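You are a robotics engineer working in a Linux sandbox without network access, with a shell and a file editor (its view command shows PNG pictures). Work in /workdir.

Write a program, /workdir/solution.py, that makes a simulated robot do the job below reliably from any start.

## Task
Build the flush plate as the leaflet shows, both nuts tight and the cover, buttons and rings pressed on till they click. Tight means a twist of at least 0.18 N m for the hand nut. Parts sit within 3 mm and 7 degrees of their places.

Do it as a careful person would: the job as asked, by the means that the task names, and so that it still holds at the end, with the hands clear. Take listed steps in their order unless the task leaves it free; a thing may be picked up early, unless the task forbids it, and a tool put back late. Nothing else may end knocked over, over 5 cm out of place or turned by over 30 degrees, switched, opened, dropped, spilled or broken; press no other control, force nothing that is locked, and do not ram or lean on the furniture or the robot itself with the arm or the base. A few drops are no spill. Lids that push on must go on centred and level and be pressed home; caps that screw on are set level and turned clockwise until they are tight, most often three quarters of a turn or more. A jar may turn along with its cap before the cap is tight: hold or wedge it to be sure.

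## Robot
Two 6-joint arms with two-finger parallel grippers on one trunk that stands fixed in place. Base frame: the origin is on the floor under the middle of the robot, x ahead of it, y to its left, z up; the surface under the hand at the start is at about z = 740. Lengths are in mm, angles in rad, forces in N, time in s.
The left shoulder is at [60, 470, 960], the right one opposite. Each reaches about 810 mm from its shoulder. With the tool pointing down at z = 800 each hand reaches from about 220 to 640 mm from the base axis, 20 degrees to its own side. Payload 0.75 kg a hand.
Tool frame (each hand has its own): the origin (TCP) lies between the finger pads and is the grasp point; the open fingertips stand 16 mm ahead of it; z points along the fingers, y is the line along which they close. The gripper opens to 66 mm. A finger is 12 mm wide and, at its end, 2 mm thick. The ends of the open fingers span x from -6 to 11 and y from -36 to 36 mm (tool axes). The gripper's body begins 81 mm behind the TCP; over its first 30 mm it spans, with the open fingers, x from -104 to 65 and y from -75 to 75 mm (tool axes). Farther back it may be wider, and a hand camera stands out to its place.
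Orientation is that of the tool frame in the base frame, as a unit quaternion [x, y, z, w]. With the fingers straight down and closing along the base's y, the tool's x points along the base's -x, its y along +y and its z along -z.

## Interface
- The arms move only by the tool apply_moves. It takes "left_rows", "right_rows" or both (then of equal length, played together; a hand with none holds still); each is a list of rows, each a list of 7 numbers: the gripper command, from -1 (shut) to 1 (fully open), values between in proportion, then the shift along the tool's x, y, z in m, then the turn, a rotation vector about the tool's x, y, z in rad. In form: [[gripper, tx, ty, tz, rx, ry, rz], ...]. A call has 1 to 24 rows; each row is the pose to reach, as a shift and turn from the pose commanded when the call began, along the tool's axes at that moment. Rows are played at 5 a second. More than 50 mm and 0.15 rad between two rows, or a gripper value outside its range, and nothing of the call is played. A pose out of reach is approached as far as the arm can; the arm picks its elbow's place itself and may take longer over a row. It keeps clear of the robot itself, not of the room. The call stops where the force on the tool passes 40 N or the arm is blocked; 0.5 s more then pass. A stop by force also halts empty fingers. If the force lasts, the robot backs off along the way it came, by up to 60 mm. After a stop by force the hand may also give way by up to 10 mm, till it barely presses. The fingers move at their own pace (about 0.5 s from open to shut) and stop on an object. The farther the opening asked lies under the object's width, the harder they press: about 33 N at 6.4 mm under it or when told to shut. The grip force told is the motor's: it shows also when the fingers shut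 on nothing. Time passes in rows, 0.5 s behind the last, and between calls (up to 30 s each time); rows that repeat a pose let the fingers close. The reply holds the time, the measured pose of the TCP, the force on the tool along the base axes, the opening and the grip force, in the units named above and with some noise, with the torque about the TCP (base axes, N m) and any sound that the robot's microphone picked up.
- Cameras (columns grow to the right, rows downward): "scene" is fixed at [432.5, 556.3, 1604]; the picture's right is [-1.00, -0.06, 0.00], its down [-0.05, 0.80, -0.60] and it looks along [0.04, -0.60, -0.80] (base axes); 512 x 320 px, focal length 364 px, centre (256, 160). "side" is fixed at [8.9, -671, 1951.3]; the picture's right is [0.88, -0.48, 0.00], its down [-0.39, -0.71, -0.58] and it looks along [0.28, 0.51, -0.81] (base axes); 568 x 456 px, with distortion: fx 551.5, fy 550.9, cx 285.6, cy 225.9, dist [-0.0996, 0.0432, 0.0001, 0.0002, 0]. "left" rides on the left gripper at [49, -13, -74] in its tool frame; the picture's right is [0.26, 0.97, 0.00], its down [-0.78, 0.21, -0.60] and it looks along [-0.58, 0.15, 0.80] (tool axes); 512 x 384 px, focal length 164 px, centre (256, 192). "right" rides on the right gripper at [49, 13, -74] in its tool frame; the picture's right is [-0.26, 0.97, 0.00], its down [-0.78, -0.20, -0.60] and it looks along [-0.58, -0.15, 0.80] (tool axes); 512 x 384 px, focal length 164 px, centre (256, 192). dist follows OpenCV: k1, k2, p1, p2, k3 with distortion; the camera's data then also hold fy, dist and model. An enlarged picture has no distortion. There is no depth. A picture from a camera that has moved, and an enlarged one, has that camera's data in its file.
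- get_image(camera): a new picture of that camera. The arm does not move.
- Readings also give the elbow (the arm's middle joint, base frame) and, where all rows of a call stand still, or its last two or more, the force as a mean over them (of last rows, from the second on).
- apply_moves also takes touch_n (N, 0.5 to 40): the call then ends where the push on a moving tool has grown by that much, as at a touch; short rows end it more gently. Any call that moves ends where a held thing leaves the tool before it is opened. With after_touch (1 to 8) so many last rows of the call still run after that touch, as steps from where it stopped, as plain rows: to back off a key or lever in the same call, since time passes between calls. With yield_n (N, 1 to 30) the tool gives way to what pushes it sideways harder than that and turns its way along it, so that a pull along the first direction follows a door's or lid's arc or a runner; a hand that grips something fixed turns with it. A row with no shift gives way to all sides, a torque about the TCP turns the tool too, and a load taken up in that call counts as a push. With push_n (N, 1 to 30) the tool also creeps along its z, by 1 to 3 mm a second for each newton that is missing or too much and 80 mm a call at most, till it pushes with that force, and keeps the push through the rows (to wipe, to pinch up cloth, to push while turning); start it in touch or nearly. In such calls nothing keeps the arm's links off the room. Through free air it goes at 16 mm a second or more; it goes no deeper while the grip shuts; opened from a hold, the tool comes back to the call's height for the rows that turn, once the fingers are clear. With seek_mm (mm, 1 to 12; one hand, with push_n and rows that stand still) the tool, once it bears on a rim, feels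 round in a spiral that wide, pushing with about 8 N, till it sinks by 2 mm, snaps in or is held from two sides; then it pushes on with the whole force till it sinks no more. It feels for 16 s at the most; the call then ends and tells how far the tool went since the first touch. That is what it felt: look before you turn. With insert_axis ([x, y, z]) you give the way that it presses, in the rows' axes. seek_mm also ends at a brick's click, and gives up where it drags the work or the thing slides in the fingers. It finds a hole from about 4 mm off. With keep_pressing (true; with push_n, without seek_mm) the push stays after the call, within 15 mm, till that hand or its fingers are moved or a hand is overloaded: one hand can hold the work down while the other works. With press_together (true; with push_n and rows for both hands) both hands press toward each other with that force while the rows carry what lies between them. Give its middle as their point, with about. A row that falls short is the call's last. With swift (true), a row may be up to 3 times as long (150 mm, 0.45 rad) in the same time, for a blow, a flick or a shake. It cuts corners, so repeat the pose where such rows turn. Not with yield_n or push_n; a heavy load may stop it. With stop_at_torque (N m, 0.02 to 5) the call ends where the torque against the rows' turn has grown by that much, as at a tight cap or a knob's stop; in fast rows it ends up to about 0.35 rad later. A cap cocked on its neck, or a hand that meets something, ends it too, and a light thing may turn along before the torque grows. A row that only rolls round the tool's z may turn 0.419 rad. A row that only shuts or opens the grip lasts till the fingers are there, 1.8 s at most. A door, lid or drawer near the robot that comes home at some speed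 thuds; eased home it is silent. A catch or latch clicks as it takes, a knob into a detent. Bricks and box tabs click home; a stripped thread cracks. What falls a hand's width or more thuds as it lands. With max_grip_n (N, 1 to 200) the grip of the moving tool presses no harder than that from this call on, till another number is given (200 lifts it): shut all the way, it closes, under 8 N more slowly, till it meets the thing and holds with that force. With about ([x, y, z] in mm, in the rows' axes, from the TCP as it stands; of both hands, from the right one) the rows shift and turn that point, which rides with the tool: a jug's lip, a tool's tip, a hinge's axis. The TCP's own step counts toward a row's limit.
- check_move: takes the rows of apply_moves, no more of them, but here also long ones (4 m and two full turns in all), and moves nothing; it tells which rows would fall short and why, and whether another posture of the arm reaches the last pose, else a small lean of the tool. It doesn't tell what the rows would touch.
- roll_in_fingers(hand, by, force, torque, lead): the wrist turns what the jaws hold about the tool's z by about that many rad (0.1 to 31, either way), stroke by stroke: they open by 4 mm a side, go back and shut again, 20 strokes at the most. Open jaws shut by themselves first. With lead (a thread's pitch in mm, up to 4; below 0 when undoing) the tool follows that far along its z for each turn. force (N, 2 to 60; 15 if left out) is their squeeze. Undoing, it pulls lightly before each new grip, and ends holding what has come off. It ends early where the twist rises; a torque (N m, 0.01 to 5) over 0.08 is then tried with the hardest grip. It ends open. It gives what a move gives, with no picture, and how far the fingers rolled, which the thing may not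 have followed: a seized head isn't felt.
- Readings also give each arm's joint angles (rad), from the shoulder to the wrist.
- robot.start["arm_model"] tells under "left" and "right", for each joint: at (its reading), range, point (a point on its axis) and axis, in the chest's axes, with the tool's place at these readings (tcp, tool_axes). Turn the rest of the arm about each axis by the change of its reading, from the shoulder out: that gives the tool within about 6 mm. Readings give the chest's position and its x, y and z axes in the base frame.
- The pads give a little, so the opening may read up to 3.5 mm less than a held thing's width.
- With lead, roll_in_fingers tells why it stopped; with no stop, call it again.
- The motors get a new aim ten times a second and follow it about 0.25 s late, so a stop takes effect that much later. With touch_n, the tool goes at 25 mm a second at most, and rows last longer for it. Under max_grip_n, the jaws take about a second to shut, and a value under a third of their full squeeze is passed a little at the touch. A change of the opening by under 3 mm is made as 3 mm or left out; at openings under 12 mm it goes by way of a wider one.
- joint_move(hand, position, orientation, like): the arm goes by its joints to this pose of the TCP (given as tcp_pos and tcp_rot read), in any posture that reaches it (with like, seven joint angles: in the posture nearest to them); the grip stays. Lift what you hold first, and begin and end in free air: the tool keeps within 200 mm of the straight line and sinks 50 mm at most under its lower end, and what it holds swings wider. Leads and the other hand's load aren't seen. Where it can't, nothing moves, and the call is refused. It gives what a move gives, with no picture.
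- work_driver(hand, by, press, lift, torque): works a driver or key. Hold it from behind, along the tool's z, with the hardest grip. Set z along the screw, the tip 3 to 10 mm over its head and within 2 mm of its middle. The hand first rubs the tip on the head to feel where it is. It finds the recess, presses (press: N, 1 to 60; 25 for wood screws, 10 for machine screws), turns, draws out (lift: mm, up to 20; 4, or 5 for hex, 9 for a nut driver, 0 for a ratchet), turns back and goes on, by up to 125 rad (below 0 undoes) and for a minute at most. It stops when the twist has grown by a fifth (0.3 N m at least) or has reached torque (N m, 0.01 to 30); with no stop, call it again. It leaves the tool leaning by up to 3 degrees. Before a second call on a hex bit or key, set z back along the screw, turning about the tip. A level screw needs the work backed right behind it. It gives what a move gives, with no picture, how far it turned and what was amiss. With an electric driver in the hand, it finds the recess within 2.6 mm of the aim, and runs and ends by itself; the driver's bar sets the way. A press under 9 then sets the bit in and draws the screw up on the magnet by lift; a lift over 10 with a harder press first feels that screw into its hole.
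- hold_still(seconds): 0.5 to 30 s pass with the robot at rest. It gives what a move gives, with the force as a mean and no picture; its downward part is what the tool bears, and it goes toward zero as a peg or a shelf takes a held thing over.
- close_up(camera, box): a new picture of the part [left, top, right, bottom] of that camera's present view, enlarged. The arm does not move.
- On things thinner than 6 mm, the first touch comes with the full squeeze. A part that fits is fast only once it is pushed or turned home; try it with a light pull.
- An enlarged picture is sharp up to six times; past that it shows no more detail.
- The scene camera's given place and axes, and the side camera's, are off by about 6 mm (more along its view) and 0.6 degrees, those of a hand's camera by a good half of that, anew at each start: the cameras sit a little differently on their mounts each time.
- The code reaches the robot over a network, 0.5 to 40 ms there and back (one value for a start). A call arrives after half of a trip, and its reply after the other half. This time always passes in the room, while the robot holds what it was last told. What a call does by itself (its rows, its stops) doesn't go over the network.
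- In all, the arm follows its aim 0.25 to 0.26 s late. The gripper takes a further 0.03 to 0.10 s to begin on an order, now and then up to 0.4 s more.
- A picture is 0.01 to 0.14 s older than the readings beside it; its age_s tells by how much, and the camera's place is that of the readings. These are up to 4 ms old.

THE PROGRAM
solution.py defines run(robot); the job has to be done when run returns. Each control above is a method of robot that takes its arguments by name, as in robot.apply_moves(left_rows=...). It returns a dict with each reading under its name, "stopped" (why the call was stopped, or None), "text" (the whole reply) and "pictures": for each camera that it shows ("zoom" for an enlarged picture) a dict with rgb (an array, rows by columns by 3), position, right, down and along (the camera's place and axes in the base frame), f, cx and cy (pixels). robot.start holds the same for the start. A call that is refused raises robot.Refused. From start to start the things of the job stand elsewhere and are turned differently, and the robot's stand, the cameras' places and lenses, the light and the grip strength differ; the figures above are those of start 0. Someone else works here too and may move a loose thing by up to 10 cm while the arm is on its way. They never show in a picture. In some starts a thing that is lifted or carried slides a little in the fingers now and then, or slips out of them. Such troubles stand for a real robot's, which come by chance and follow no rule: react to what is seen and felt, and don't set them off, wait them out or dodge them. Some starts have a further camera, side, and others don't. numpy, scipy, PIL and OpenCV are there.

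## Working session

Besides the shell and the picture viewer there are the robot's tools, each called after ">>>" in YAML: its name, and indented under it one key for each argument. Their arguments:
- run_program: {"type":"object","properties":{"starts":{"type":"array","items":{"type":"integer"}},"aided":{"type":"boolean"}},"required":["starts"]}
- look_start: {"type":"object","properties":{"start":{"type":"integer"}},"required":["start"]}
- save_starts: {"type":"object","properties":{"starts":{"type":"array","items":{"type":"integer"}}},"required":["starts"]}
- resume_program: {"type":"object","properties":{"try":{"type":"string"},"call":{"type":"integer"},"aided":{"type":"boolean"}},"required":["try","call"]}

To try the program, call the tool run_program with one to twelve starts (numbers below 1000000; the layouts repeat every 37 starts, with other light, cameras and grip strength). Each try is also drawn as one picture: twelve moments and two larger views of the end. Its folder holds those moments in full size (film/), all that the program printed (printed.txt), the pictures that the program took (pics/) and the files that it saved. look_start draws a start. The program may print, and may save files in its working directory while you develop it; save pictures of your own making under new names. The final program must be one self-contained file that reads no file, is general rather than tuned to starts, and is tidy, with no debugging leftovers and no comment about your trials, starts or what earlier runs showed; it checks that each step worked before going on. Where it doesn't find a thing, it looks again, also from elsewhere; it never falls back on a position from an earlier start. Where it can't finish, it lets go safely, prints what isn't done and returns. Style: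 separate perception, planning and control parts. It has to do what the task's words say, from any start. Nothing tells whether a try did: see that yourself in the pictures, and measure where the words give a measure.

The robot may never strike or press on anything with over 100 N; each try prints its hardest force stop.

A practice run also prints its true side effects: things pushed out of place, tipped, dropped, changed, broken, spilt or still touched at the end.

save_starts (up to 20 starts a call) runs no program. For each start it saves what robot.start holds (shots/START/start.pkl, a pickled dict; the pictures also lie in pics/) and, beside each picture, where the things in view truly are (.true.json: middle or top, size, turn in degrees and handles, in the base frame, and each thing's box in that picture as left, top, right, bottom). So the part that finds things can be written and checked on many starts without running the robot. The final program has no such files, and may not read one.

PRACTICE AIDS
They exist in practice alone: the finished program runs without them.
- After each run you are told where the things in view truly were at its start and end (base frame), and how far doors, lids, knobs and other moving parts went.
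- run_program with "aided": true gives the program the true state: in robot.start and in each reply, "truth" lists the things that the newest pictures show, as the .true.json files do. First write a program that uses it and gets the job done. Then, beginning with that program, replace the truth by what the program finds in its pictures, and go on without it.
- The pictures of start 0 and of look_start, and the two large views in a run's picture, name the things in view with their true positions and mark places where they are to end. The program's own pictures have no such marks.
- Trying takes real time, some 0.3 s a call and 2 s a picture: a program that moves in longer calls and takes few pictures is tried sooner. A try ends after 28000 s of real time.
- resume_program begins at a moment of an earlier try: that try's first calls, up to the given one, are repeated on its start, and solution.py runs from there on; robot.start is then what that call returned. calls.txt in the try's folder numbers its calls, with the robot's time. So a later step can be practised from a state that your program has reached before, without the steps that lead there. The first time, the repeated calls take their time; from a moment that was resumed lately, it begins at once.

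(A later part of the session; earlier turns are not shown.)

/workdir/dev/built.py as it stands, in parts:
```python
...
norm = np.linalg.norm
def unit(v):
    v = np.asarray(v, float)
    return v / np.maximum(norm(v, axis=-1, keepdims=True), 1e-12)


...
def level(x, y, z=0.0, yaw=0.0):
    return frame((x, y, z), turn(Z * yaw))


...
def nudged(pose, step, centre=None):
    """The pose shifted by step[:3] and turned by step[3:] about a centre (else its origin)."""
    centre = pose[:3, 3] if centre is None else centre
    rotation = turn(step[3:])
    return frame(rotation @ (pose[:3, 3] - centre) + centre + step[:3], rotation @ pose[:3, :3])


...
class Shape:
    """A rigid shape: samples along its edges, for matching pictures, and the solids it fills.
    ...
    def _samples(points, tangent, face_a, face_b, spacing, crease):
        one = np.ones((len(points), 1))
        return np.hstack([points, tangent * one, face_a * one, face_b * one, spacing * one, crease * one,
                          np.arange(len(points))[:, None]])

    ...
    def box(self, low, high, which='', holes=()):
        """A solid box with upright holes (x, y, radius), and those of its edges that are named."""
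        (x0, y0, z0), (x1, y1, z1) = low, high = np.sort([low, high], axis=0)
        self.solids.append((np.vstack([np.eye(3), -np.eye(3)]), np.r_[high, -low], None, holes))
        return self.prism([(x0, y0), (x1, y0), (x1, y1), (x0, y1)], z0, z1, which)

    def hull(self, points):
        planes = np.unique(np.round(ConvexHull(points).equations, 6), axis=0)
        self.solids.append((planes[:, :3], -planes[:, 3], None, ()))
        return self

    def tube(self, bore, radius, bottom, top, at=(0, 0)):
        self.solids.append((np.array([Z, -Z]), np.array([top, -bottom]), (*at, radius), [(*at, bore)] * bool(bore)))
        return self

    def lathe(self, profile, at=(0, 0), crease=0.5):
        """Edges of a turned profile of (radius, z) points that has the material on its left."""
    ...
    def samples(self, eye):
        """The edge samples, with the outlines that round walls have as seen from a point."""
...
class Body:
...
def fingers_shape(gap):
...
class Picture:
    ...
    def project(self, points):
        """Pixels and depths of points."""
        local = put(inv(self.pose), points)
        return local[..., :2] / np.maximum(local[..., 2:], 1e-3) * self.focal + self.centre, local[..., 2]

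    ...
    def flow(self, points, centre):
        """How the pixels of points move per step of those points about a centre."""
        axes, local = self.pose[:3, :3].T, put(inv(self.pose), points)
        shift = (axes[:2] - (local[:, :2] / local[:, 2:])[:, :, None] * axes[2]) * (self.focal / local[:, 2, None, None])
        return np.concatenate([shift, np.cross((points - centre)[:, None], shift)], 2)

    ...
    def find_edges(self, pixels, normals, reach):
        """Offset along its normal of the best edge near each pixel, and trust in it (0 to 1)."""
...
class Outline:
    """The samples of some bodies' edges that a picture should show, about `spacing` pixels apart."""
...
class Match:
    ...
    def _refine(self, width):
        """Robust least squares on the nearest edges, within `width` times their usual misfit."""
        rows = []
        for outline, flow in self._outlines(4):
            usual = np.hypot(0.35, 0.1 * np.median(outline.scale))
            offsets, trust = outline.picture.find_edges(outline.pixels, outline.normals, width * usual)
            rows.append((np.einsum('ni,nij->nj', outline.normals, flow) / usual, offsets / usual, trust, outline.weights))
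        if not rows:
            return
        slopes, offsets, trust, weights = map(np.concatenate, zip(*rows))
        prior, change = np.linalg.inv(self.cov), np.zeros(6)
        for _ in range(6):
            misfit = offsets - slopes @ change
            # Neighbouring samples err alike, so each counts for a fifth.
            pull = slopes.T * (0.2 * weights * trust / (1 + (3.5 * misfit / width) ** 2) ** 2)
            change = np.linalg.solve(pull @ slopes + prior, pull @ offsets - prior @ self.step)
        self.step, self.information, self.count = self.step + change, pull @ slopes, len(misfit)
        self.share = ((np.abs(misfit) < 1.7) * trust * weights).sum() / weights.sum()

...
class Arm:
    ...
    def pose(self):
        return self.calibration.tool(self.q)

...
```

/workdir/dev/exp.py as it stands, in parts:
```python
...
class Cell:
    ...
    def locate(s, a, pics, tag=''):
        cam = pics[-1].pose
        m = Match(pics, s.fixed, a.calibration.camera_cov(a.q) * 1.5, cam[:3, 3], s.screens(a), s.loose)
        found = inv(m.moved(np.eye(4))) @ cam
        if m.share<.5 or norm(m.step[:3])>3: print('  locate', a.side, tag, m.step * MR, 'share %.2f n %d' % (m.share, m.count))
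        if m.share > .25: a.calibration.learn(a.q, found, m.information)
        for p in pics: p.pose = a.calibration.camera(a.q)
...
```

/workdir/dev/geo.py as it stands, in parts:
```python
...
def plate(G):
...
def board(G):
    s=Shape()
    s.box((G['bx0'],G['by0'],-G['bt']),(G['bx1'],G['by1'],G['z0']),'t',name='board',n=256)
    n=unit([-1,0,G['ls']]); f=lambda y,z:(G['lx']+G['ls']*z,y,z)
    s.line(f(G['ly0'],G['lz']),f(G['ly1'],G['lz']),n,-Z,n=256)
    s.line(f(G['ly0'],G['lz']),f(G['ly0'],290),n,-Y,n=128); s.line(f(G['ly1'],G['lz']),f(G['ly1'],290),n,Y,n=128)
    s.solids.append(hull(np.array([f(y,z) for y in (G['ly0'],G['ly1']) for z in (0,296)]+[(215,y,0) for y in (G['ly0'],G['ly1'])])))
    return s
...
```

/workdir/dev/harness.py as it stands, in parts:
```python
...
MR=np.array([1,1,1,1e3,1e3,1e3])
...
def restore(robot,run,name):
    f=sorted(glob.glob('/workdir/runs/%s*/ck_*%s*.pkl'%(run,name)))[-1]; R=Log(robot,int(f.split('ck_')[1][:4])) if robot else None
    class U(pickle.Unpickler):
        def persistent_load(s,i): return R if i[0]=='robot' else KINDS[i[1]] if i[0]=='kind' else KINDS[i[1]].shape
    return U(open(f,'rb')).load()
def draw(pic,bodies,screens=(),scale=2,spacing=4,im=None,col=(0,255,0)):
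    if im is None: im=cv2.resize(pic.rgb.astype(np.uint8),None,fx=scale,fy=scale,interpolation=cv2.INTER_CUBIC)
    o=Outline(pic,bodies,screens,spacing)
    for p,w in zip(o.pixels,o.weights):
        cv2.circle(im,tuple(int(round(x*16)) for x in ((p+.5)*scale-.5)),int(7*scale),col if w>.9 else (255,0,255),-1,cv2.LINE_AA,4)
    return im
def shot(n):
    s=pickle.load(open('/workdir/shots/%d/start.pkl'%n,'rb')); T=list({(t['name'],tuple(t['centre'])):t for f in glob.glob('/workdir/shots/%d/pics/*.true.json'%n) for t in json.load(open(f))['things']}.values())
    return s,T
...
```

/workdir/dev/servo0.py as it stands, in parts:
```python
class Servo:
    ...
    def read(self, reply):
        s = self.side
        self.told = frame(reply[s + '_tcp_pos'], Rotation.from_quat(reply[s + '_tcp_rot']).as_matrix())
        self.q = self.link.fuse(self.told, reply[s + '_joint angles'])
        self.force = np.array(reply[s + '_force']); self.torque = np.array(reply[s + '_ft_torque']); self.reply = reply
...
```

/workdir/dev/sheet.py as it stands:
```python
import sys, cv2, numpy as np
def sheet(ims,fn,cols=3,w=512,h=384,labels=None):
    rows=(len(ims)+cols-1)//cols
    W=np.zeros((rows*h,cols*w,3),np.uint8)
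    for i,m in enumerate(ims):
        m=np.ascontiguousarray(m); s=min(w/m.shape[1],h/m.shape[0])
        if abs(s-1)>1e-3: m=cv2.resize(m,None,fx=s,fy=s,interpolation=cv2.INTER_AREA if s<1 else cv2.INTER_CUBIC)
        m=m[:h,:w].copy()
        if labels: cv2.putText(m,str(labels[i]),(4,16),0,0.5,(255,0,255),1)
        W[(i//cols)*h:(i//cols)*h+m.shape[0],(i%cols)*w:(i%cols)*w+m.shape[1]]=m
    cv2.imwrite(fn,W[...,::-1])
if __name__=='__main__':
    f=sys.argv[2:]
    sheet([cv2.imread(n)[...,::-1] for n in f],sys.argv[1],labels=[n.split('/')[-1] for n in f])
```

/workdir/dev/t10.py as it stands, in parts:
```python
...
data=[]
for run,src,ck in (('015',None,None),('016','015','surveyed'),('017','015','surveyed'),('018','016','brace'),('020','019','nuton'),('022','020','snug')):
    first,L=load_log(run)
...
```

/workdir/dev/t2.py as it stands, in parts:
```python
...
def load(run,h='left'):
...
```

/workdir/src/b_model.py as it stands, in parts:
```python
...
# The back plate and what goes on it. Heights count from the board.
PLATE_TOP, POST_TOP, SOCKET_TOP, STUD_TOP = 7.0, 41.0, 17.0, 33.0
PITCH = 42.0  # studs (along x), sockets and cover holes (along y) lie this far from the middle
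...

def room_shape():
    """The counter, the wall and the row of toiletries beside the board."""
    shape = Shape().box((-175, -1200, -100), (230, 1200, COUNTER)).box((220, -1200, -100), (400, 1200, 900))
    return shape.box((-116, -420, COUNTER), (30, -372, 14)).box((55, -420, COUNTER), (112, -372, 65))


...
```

View /workdir/runs/025_start6/all.png

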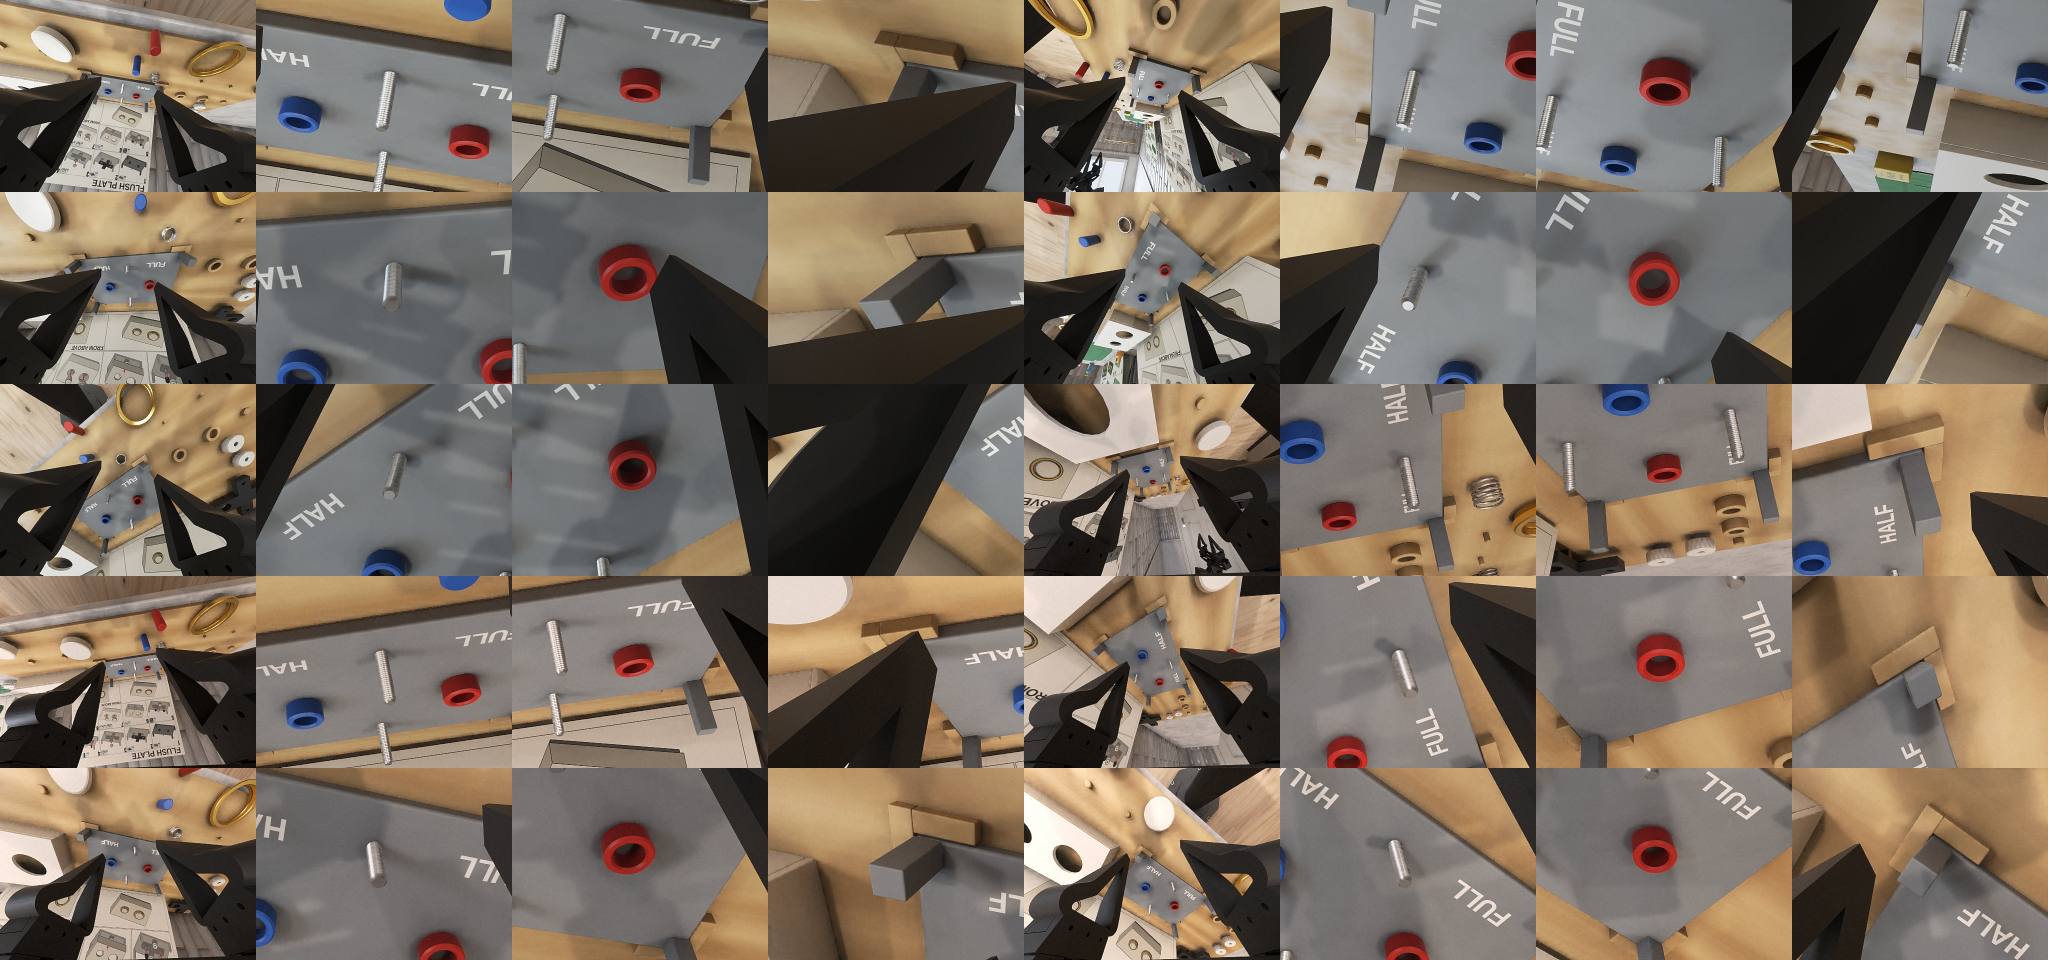

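```bash
cd /workdir; cat > dev/fitb.py <<'E'
from exp import *
def fit(views,make,x0,sd,names=None,reach=(5,4,3,2.5,2.5,2,2),vprior=(3,3,3,.02,.02,.02),verbose=True):
    """make(x)->Shape; views (pics,pose,screens); 6-dof pose per view"""
    x=np.array(x0,float); x0=x.copy(); poses=[v[1] for v in views]; n=len(x); steps=np.zeros((len(views),6))
    for rch in reach:
        A=[];b=[];w=[]; S0=make(x); S1=[make(x+np.eye(n)[k]*1e-3) for k in range(n)]
        for i,(pics,_,scr) in enumerate(views):
            eye=put(inv(poses[i]),pics[0].pose[:3,3]); s0=S0.samples(eye); P0=put(poses[i],s0[:,:3]); s1=[S.samples(eye) for S in S1]
            assert all(len(s)==len(s0) for s in s1),[len(s)-len(s0) for s in s1]
            for pic in pics:
                o=Outline(pic,[Body(S0,poses[i])],scr)
                if len(o.points)<5: continue
                from scipy.spatial import cKDTree
                idx=cKDTree(P0).query(o.points)[1]; usual=np.hypot(.35,.1*np.median(o.scale))
                off,tr=pic.find_edges(o.pixels,o.normals,rch*usual*2); J=np.zeros((len(idx),n+6*len(views)))
                for k in range(n): J[:,k]=((pic.project(put(poses[i],s1[k][idx,:3]))[0]-o.pixels)*o.normals).sum(1)*1e3
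                J[:,n+6*i:n+6*i+6]=np.einsum('ni,nij->nj',o.normals,pic.flow(o.points,poses[i][:3,3]))
                A.append(J/usual);b.append(off/usual);w.append(tr*o.weights)
        A,b,w=map(np.concatenate,(A,b,w)); pr=np.r_[1/np.array(sd)**2*np.ones(n),np.tile(1/np.array(vprior)**2,len(views))]
        cur=np.r_[x-x0,steps.ravel()]; d=np.zeros(A.shape[1])
        for _ in range(6):
            r=b-A@d; W=.2*w/(1+(r*1.5/rch)**2)**2; H=(A.T*W)@A+np.diag(pr); d=np.linalg.solve(H,(A.T*W)@b-pr*cur)
        x=x+d[:n]; D=d[n:].reshape(-1,6); steps+=D; poses=[nudged(p,s) for p,s in zip(poses,D)]
    sdv=np.sqrt(np.diag(np.linalg.inv(H)))[:n]
    if verbose:
        print('share %.2f'%(((abs(r)<1.7)*w).sum()/w.sum()))
        print('; '.join('%s %.2f(%.2f)'%(a,b,c) for a,b,c in zip(names or range(n),x,sdv)))
    return x,poses,steps
E
cat > dev/t11.py <<'E'
from fitb import *
V=pickle.load(open('/workdir/runs/025_start6/views.pkl','rb'))
C=restore(None,'015','surveyed')
views=[]
for pics,tool in V:
    for p in pics: p.rgb=p.rgb.astype(np.float32)
    views.append((pics,np.eye(4),[Body(fingers_shape(66),tool)]+C.loose))
P=dict(hx=61,hy=94,top=7.5,px0=51.1,px1=60.9,py0=84.1,py1=93.9,ptop=41,sp=42,sr=9.9,stop=17.5,sc=.7,si=6.3,sic=.7,tp=42,tr=2.95,ttop=33,tc=.5,bx0=-160,bx1=220,by0=-340,by1=320,bz=0,
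  hz=8,hx0=33,hx1=62.1,hx2=71,hy0=72,hy1=95.1,hy2=103)
names=list(P)
def make(x):
    class p: pass
    for k,v in zip(names,x): setattr(p,k,v)
    shape = Shape().box((-p.hx, -p.hy, 0), (p.hx, p.hy, p.top), 't')
    for a in (-1, 1):
        for b in (-1, 1):
            shape.box((a*p.px0, b*p.py0, p.top), (a*p.px1, b*p.py1, p.ptop), 'ts')
            shape.box((a*p.hx0,b*p.hy1,0),(a*p.hx1,b*p.hy2,p.hz)); shape.box((a*p.hx1,b*p.hy0,0),(a*p.hx2,b*p.hy2,p.hz))
        shape.lathe([(15,p.top),(p.sr,p.top),(p.sr,p.stop-p.sc),(p.sr-p.sc,p.stop),(p.si+p.sic,p.stop),(p.si,p.stop-p.sic),(p.si,p.top)],(0,a*p.sp))
        shape.tube(p.si,p.sr,p.top,p.stop,(0,a*p.sp))
        shape.lathe([(p.tr,p.top),(p.tr,p.ttop-p.tc),(p.tr-p.tc,p.ttop),(0,p.ttop)],(a*p.tp,0)); shape.tube(0,p.tr,p.top,p.ttop,(a*p.tp,0))
    shape.box((p.bx0,p.by0,-9),(p.bx1,p.by1,p.bz),'t')
    return shape
sd=np.ones(len(names))*1.5
for k in ('hy','ptop'): sd[names.index(k)]=.02
x,poses,steps=fit(views,make,list(P.values()),sd,names)
print(steps*MR)
ims=[]
for i in (0,1,3,6,8):
    for k in (1,3,-1,-3):
        ims.append(draw(views[i][0][k],[Body(make(x),poses[i])],views[i][2],spacing=6))
sheet(ims,'/tmp/s.jpg',cols=4,w=500,h=375)
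E
cd dev; time python t11.py
```

```text
Traceback (most recent call last):
  File "/workdir/dev/t11.py", line 26, in <module>
    x,poses,steps=fit(views,make,list(P.values()),sd,names)
                  ~~~^^^^^^^^^^^^^^^^^^^^^^^^^^^^^^^^^^^^^^
  File "/workdir/dev/fitb.py", line 9, in fit
    assert all(len(s)==len(s0) for s in s1),[len(s)-len(s0) for s in s1]
           ~~~^^^^^^^^^^^^^^^^^^^^^^^^^^^^^
AssertionError: [0, 0, 0, 0, 0, 0, 0, 0, 0, 0, 0, 0, 0, 0, 0, 0, 0, 0, 0, 0, 0, 16, 0, 0, 0, 0, 0, 0, 0, 0]

real	0m0.894s
user	0m0.728s
sys	0m0.296s
```

```bash
cd /workdir/dev; sed -i 's/by0=-340,by1=320/by0=-339.9,by1=319.9/' t11.py; time python t11.py
```

```text
share 0.88
hx 61.03(0.02); hy 94.00(0.02); top 7.57(0.03); px0 51.21(0.02); px1 61.15(0.02); py0 84.46(0.03); py1 94.07(0.03); ptop 41.00(0.02); sp 42.09(0.01); sr 10.01(0.01); stop 18.22(0.03); sc 0.92(0.01); si 6.33(0.01); sic 0.91(0.01); tp 42.16(0.02); tr 2.94(0.01); ttop 34.28(0.03); tc 0.98(0.03); bx0 -160.33(0.06); bx1 225.21(0.36); by0 -341.01(0.51); by1 320.82(0.36); bz -0.66(0.07); hz 8.05(1.49); hx0 33.05(1.49); hx1 62.15(1.49); hx2 71.05(1.49); hy0 72.05(1.49); hy1 95.15(1.49); hy2 103.05(1.49)
[[ 1.17  0.02 -1.16  3.48  0.94  0.8 ]
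 [-0.21 -0.91 -1.65 -0.58  9.65  2.62]
 [ 0.01  0.15 -0.53  1.57  0.35  0.45]
 [-0.03 -0.52 -2.02 -0.05 12.38  1.  ]
 [-0.03 -0.01 -0.56 -1.66  1.25  1.38]
 [-0.02  1.22 -1.67  0.97 10.39 -2.56]
 [ 1.23  0.38 -0.82 -1.09  6.64 -1.08]
 [-0.04  0.51 -1.57  2.72 11.36 -2.24]
 [ 0.06 -0.08 -1.85 -2.71 13.29 -0.87]
 [ 0.26  0.37 -0.04  2.81  4.22 -1.98]]
real	0m9.966s
user	0m10.926s
sys	0m0.392s
```

View /tmp/s.jpg

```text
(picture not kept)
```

```bash
cd /workdir/dev; cat > t11.py <<'E'
from fitb import *
V=pickle.load(open('/workdir/runs/025_start6/views.pkl','rb'))
C=restore(None,'015','surveyed')
views=[]
for pics,tool in V:
    for p in pics: p.rgb=p.rgb.astype(np.float32)
    views.append((pics,level(0,0,-.8),[Body(fingers_shape(66),tool)]+C.loose))
P=dict(hx=61,hy=94,top=7.7,bot=0,px0=51.1,px1=60.9,py0=84.1,py1=93.9,ptop=41,sp=42,sr=9.9,stop=18.2,sc=.9,si=6.3,sic=.9,tp=42,tr=2.95,ttop=34.2,tc=1,bx0=-160,by0=-339.5,by1=319.5,bz=0,
  hz=8,hx0=38,hx1=62.1,hx2=70,hy0=71,hy1=95.1,hy2=103,lx=103.3,ls=.26,ly0=-279,ly1=139,lz=1)
names=list(P)
import built
def line(self, p, q, face_a, face_b, crease=1.0):
    p, q = np.array(p, float), np.array(q, float)
    count = 8 * int(np.ceil(norm(q - p) / 30+.37))*3
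    points = p + (q - p) * ((np.arange(count) + 0.5) / count)[:, None]
    self.edges = np.vstack([self.edges, self._samples(points, unit(q - p), unit(face_a), unit(face_b), norm(q - p) / count, crease)])
    return self
Shape.line=line
def make(x):
    class p: pass
    for k,v in zip(names,x): setattr(p,k,v)
    shape = Shape().box((-p.hx, -p.hy, p.bot), (p.hx, p.hy, p.top), 'tb')
    for a in (-1, 1):
        for b in (-1, 1):
            shape.box((a*p.px0, b*p.py0, p.top), (a*p.px1, b*p.py1, p.ptop), 'ts')
            shape.box((a*p.hx0,b*p.hy1,p.bz),(a*p.hx2,b*p.hy2,p.hz),'ts'); shape.box((a*p.hx1,b*p.hy0,p.bz),(a*p.hx2,b*p.hy2,p.hz),'ts')
        shape.lathe([(15,p.top),(p.sr,p.top),(p.sr,p.stop-p.sc),(p.sr-p.sc,p.stop),(p.si+p.sic,p.stop),(p.si,p.stop-p.sic),(p.si,p.top)],(0,a*p.sp))
        shape.tube(p.si,p.sr,p.top,p.stop,(0,a*p.sp))
        shape.lathe([(p.tr,p.top),(p.tr,p.ttop-p.tc),(p.tr-p.tc,p.ttop),(0,p.ttop)],(a*p.tp,0)); shape.tube(0,p.tr,p.top,p.ttop,(a*p.tp,0))
    shape.box((p.bx0,p.by0,-9),(220,p.by1,p.bz),'t')
    low, high = [[np.array([p.lx + p.ls * z, y, z]) for y in (p.ly0, p.ly1)] for z in (p.lz, 296)]
    face = (-1, 0, 0.26)
    shape.line(*low, face, -Z).line(low[0], high[0], face, -Y).line(low[1], high[1], face, Y)
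    return shape.hull(low + high + [(215, y, 0) for y in (p.ly0, p.ly1)])
sd=np.ones(len(names))*2
for k in ('hy','ptop'): sd[names.index(k)]=.02
sd[names.index('ls')]=.03
x,poses,steps=fit(views,make,list(P.values()),sd,names,reach=(8,6,5,4,3,2.5,2,2))
print(steps*MR)
ims=[]
for i in (0,1,6,8):
    for k in (0,3,-1):
        ims.append(draw(views[i][0][k],[Body(make(x),poses[i])],views[i][2],spacing=6))
sheet(ims,'/tmp/s.jpg',cols=3,w=600,h=450)
E
time python t11.py
```

```text
share 0.89
hx 60.96(0.02); hy 94.00(0.02); top 7.58(0.03); bot 0.89(0.03); px0 51.18(0.02); px1 61.11(0.02); py0 84.46(0.02); py1 94.02(0.03); ptop 41.00(0.02); sp 42.09(0.01); sr 10.00(0.01); stop 18.21(0.03); sc 0.92(0.01); si 6.32(0.01); sic 0.91(0.01); tp 42.13(0.02); tr 2.93(0.01); ttop 34.26(0.03); tc 0.98(0.03); bx0 -160.31(0.05); by0 -341.29(0.52); by1 320.93(0.31); bz -0.62(0.06); hz 7.01(0.03); hx0 39.65(0.02); hx1 61.83(0.02); hx2 69.56(0.02); hy0 72.78(0.03); hy1 94.96(0.03); hy2 102.61(0.03); lx 104.89(0.06); ls 0.24(0.00); ly0 -283.20(0.65); ly1 141.06(0.05); lz 0.55(0.04)
[[ 1.11  0.02 -0.33  3.38  0.77  0.67]
 [-0.24 -0.75 -0.75 -0.15  9.43  2.58]
 [ 0.01  0.15  0.28  1.12  0.07  0.26]
 [-0.02 -0.48 -1.17  0.27 10.06  1.21]
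 [ 0.04 -0.09  0.15 -1.62 -0.31  1.81]
 [-0.05  1.06 -0.78  0.61 10.37 -2.38]
 [ 1.18  0.37 -0.   -1.23  6.75 -1.05]
 [-0.07  0.37 -0.66  2.21 10.57 -2.19]
 [ 0.07 -0.08 -1.05 -2.62 12.97 -0.81]
 [ 0.28  0.36  0.76  2.8   3.78 -2.03]]
real	0m16.421s
user	0m17.594s
sys	0m0.477s
```

View /tmp/s.jpg

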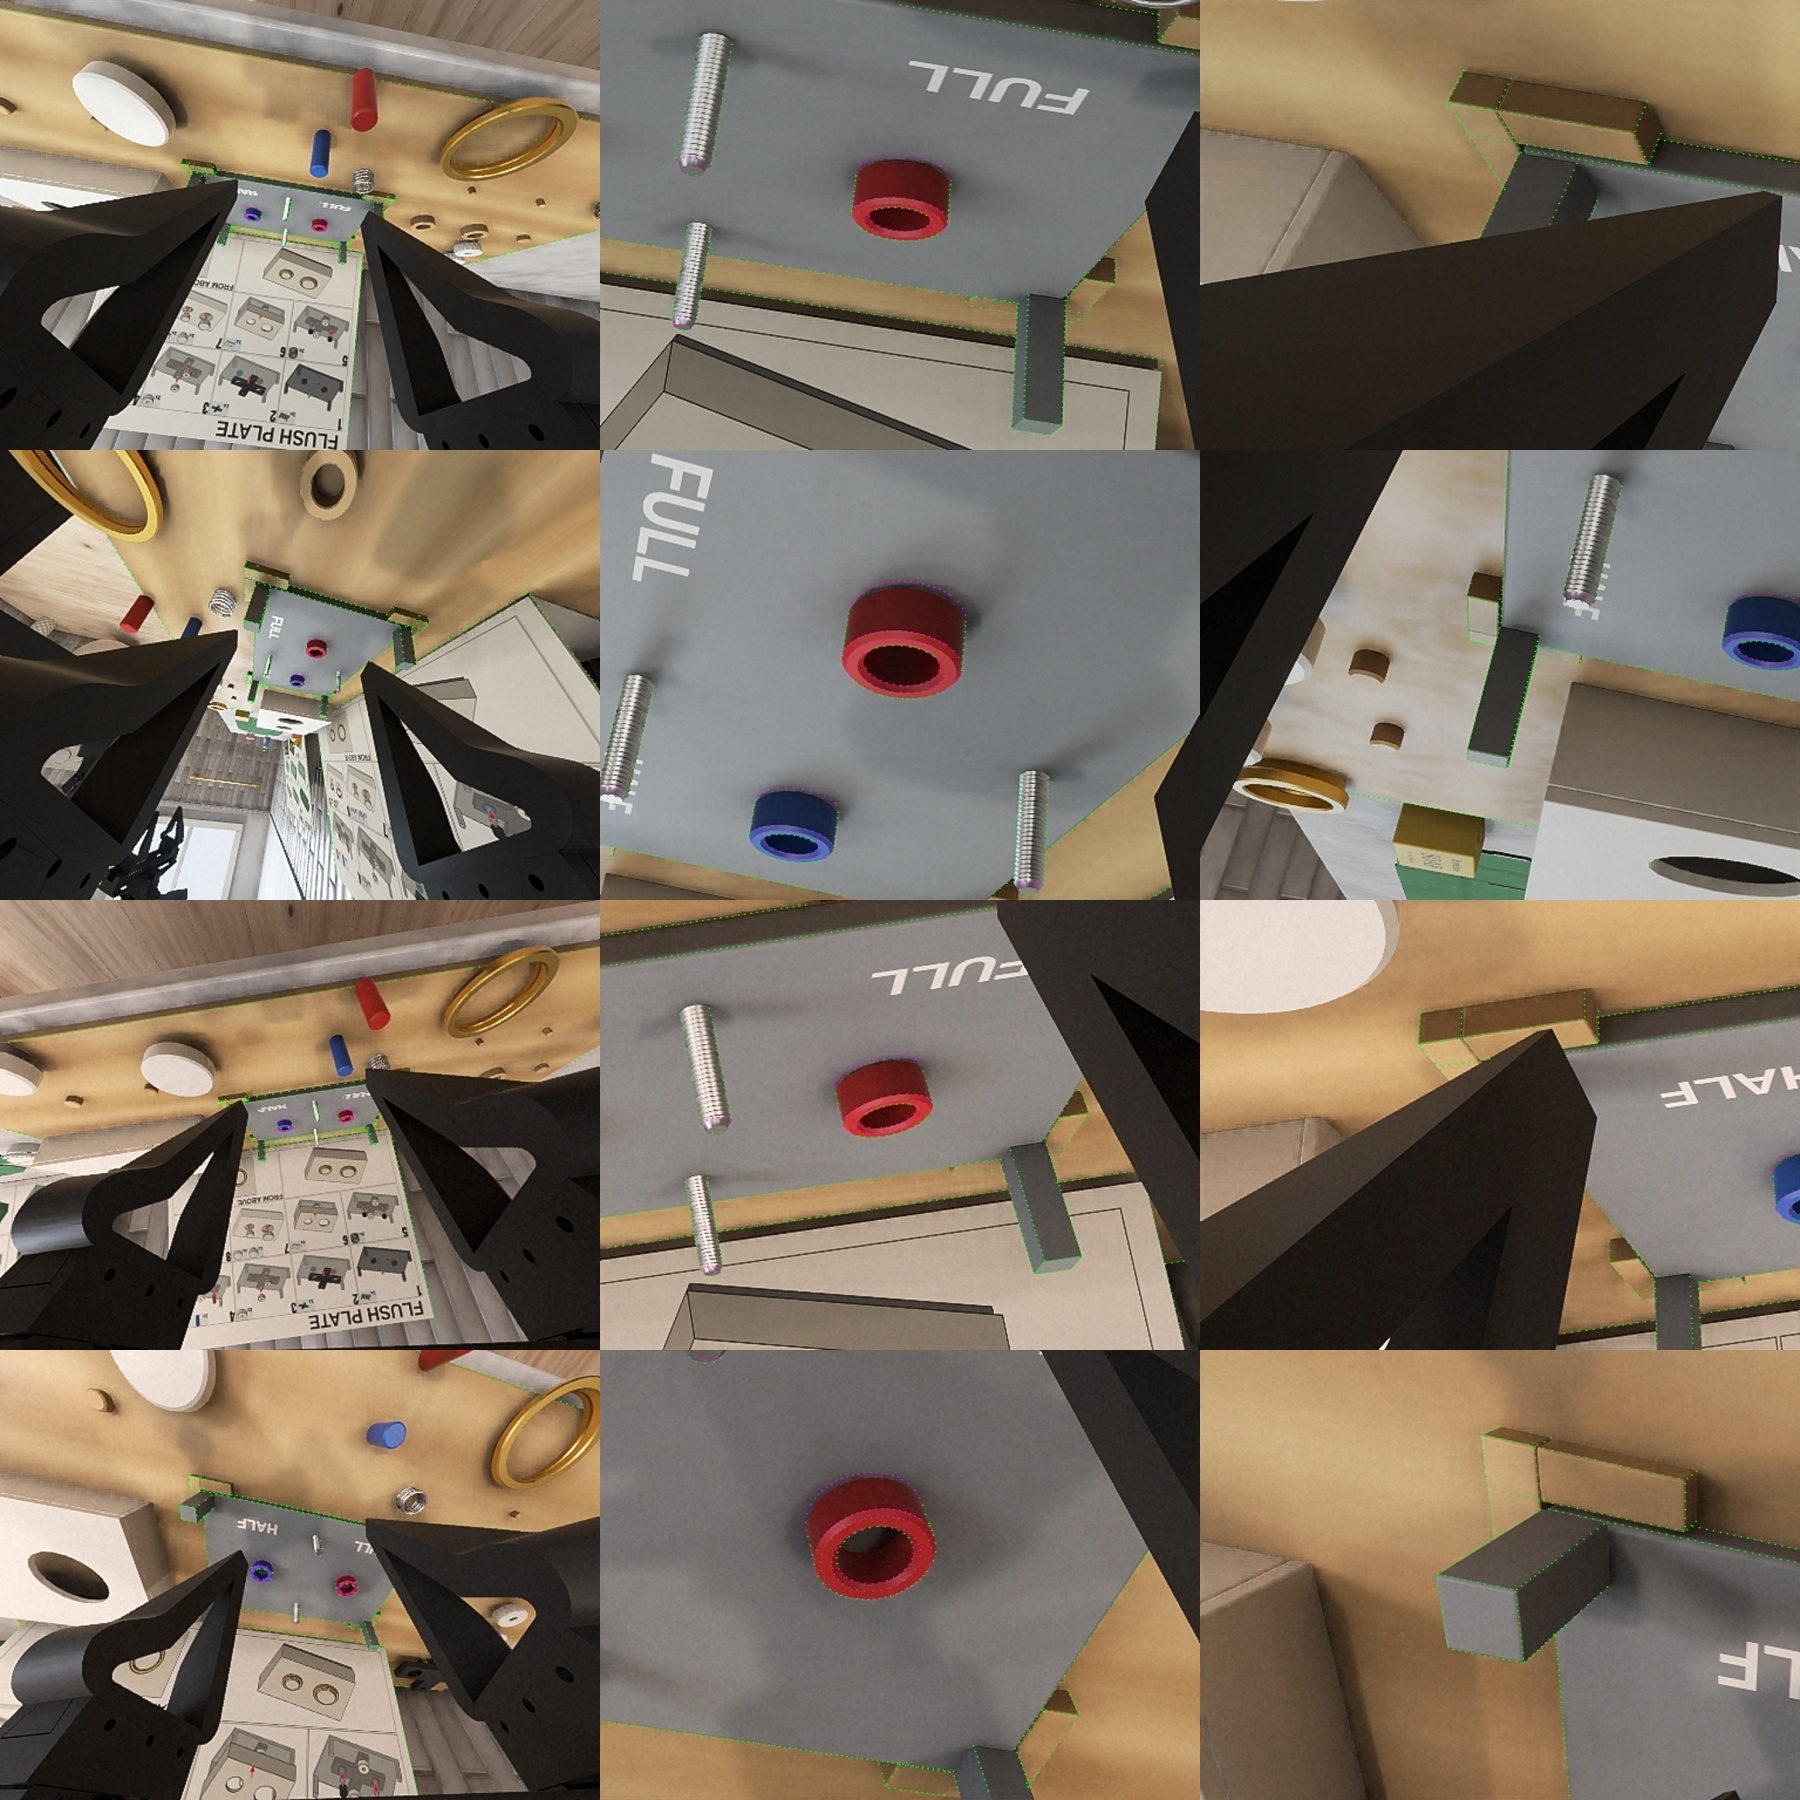

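```bash
cd /workdir; python - <<'E'
import re
s=open('src/b_model.py').read()
a=s.index("PLATE_TOP, POST_TOP, SOCKET_TOP, STUD_TOP ="); b=s.index("def room_shape")
new='''PLATE_TOP, POST_TOP, SOCKET_TOP, STUD_TOP = 8.0, 40.9, 18.1, 34.1
PITCH = 42.0  # studs (along x), sockets and cover holes (along y) lie this far from the middle
COUNTER = -9.0
BOARD = np.array([[-160.0, -340.0], [220.0, 320.0]])


def plate_shape():
    shape = Shape().box((-60.8, -93.8, 0), (60.8, 93.8, PLATE_TOP - 0.45), 't')
    for a in (-1, 1):
        for b in (-1, 1):
            shape.box((a * 51.05, b * 84.2, PLATE_TOP), (a * 60.95, b * 93.8, POST_TOP), 'ts')
        shape.lathe([(15, PLATE_TOP), (10, PLATE_TOP), (10, SOCKET_TOP - 0.9), (9.1, SOCKET_TOP), (7.2, SOCKET_TOP),
                     (6.3, SOCKET_TOP - 0.9), (6.3, PLATE_TOP)], (0, a * PITCH))
        shape.tube(6.3, 10, PLATE_TOP, SOCKET_TOP, (0, a * PITCH))
        shape.lathe([(2.93, PLATE_TOP), (2.93, STUD_TOP - 1), (1.95, STUD_TOP), (0, STUD_TOP)], (a * PITCH, 0))
        shape.tube(0, 3, PLATE_TOP, STUD_TOP, (a * PITCH, 0))
    return shape


def board_shape():
    """The board with the wooden blocks that hold the back plate."""
    shape = Shape().box((*BOARD[0], COUNTER), (*BOARD[1], -0.6))
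    (x0, y0), (x1, y1) = BOARD
    shape.line((x0, y0, -0.6), (x0, y1, -0.6), -X, Z)
    for b, y in ((-1, y0), (1, y1)):
        shape.line((x0, y, -0.6), (x1, y, -0.6), b * Y, Z)
        for a in (-1, 1):
            shape.box((a * 39.55, b * 94.7, 0), (a * 69.4, b * 102.35, 7), 'ts')
            shape.box((a * 61.7, b * 72.6, 0), (a * 69.4, b * 102.35, 7), 'ts')
    return shape


def leaflet_shape():
    low, high = [[np.array([104.6 + 0.24 * z, y, z]) for y in (-280.5, 140.5)] for z in (0.5, 296)]
    face = (-1, 0, 0.24)
    shape = Shape().line(*low, face, -Z).line(low[0], high[0], face, -Y).line(low[1], high[1], face, Y)
    return shape.hull(low + high + [(219, y, 0) for y in (-280, 140)])


def fixtures_shape():
    """The other wooden rails, rings and pegs on the board."""
    shape = Shape()
    for a in (-1, 1):
        shape.box((117, 240 + a * 17, 0), (153, 240 + a * 27, 10))
    for x, y, radius in ((-35, 155, 12), (-35, 217, 12), (-35, 277, 6), (-97, 277, 6), (-97, 217, 3), (-97, 155, 3),
                         (-100, -151, 5.5), (-100, -224, 5.5)):
        shape.tube(0, radius, 0, 10, (x, y))
    return shape


'''
s=s[:a]+new+s[b:]
open('src/b_model.py','w').write(s)
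E
python - <<'E'
import sys; sys.path.insert(0,'/workdir/dev')
from harness import *
ims=[]
for n in (1,4,7,8,12,14,16,19,20,22,13,5):
    s,T=shot(n); ims.append(s['pictures']['scene']['rgb'][:,90:420])
sheet(ims,'/tmp/a.jpg',cols=4,w=495,h=480)
E
```

```text
(no output)
```

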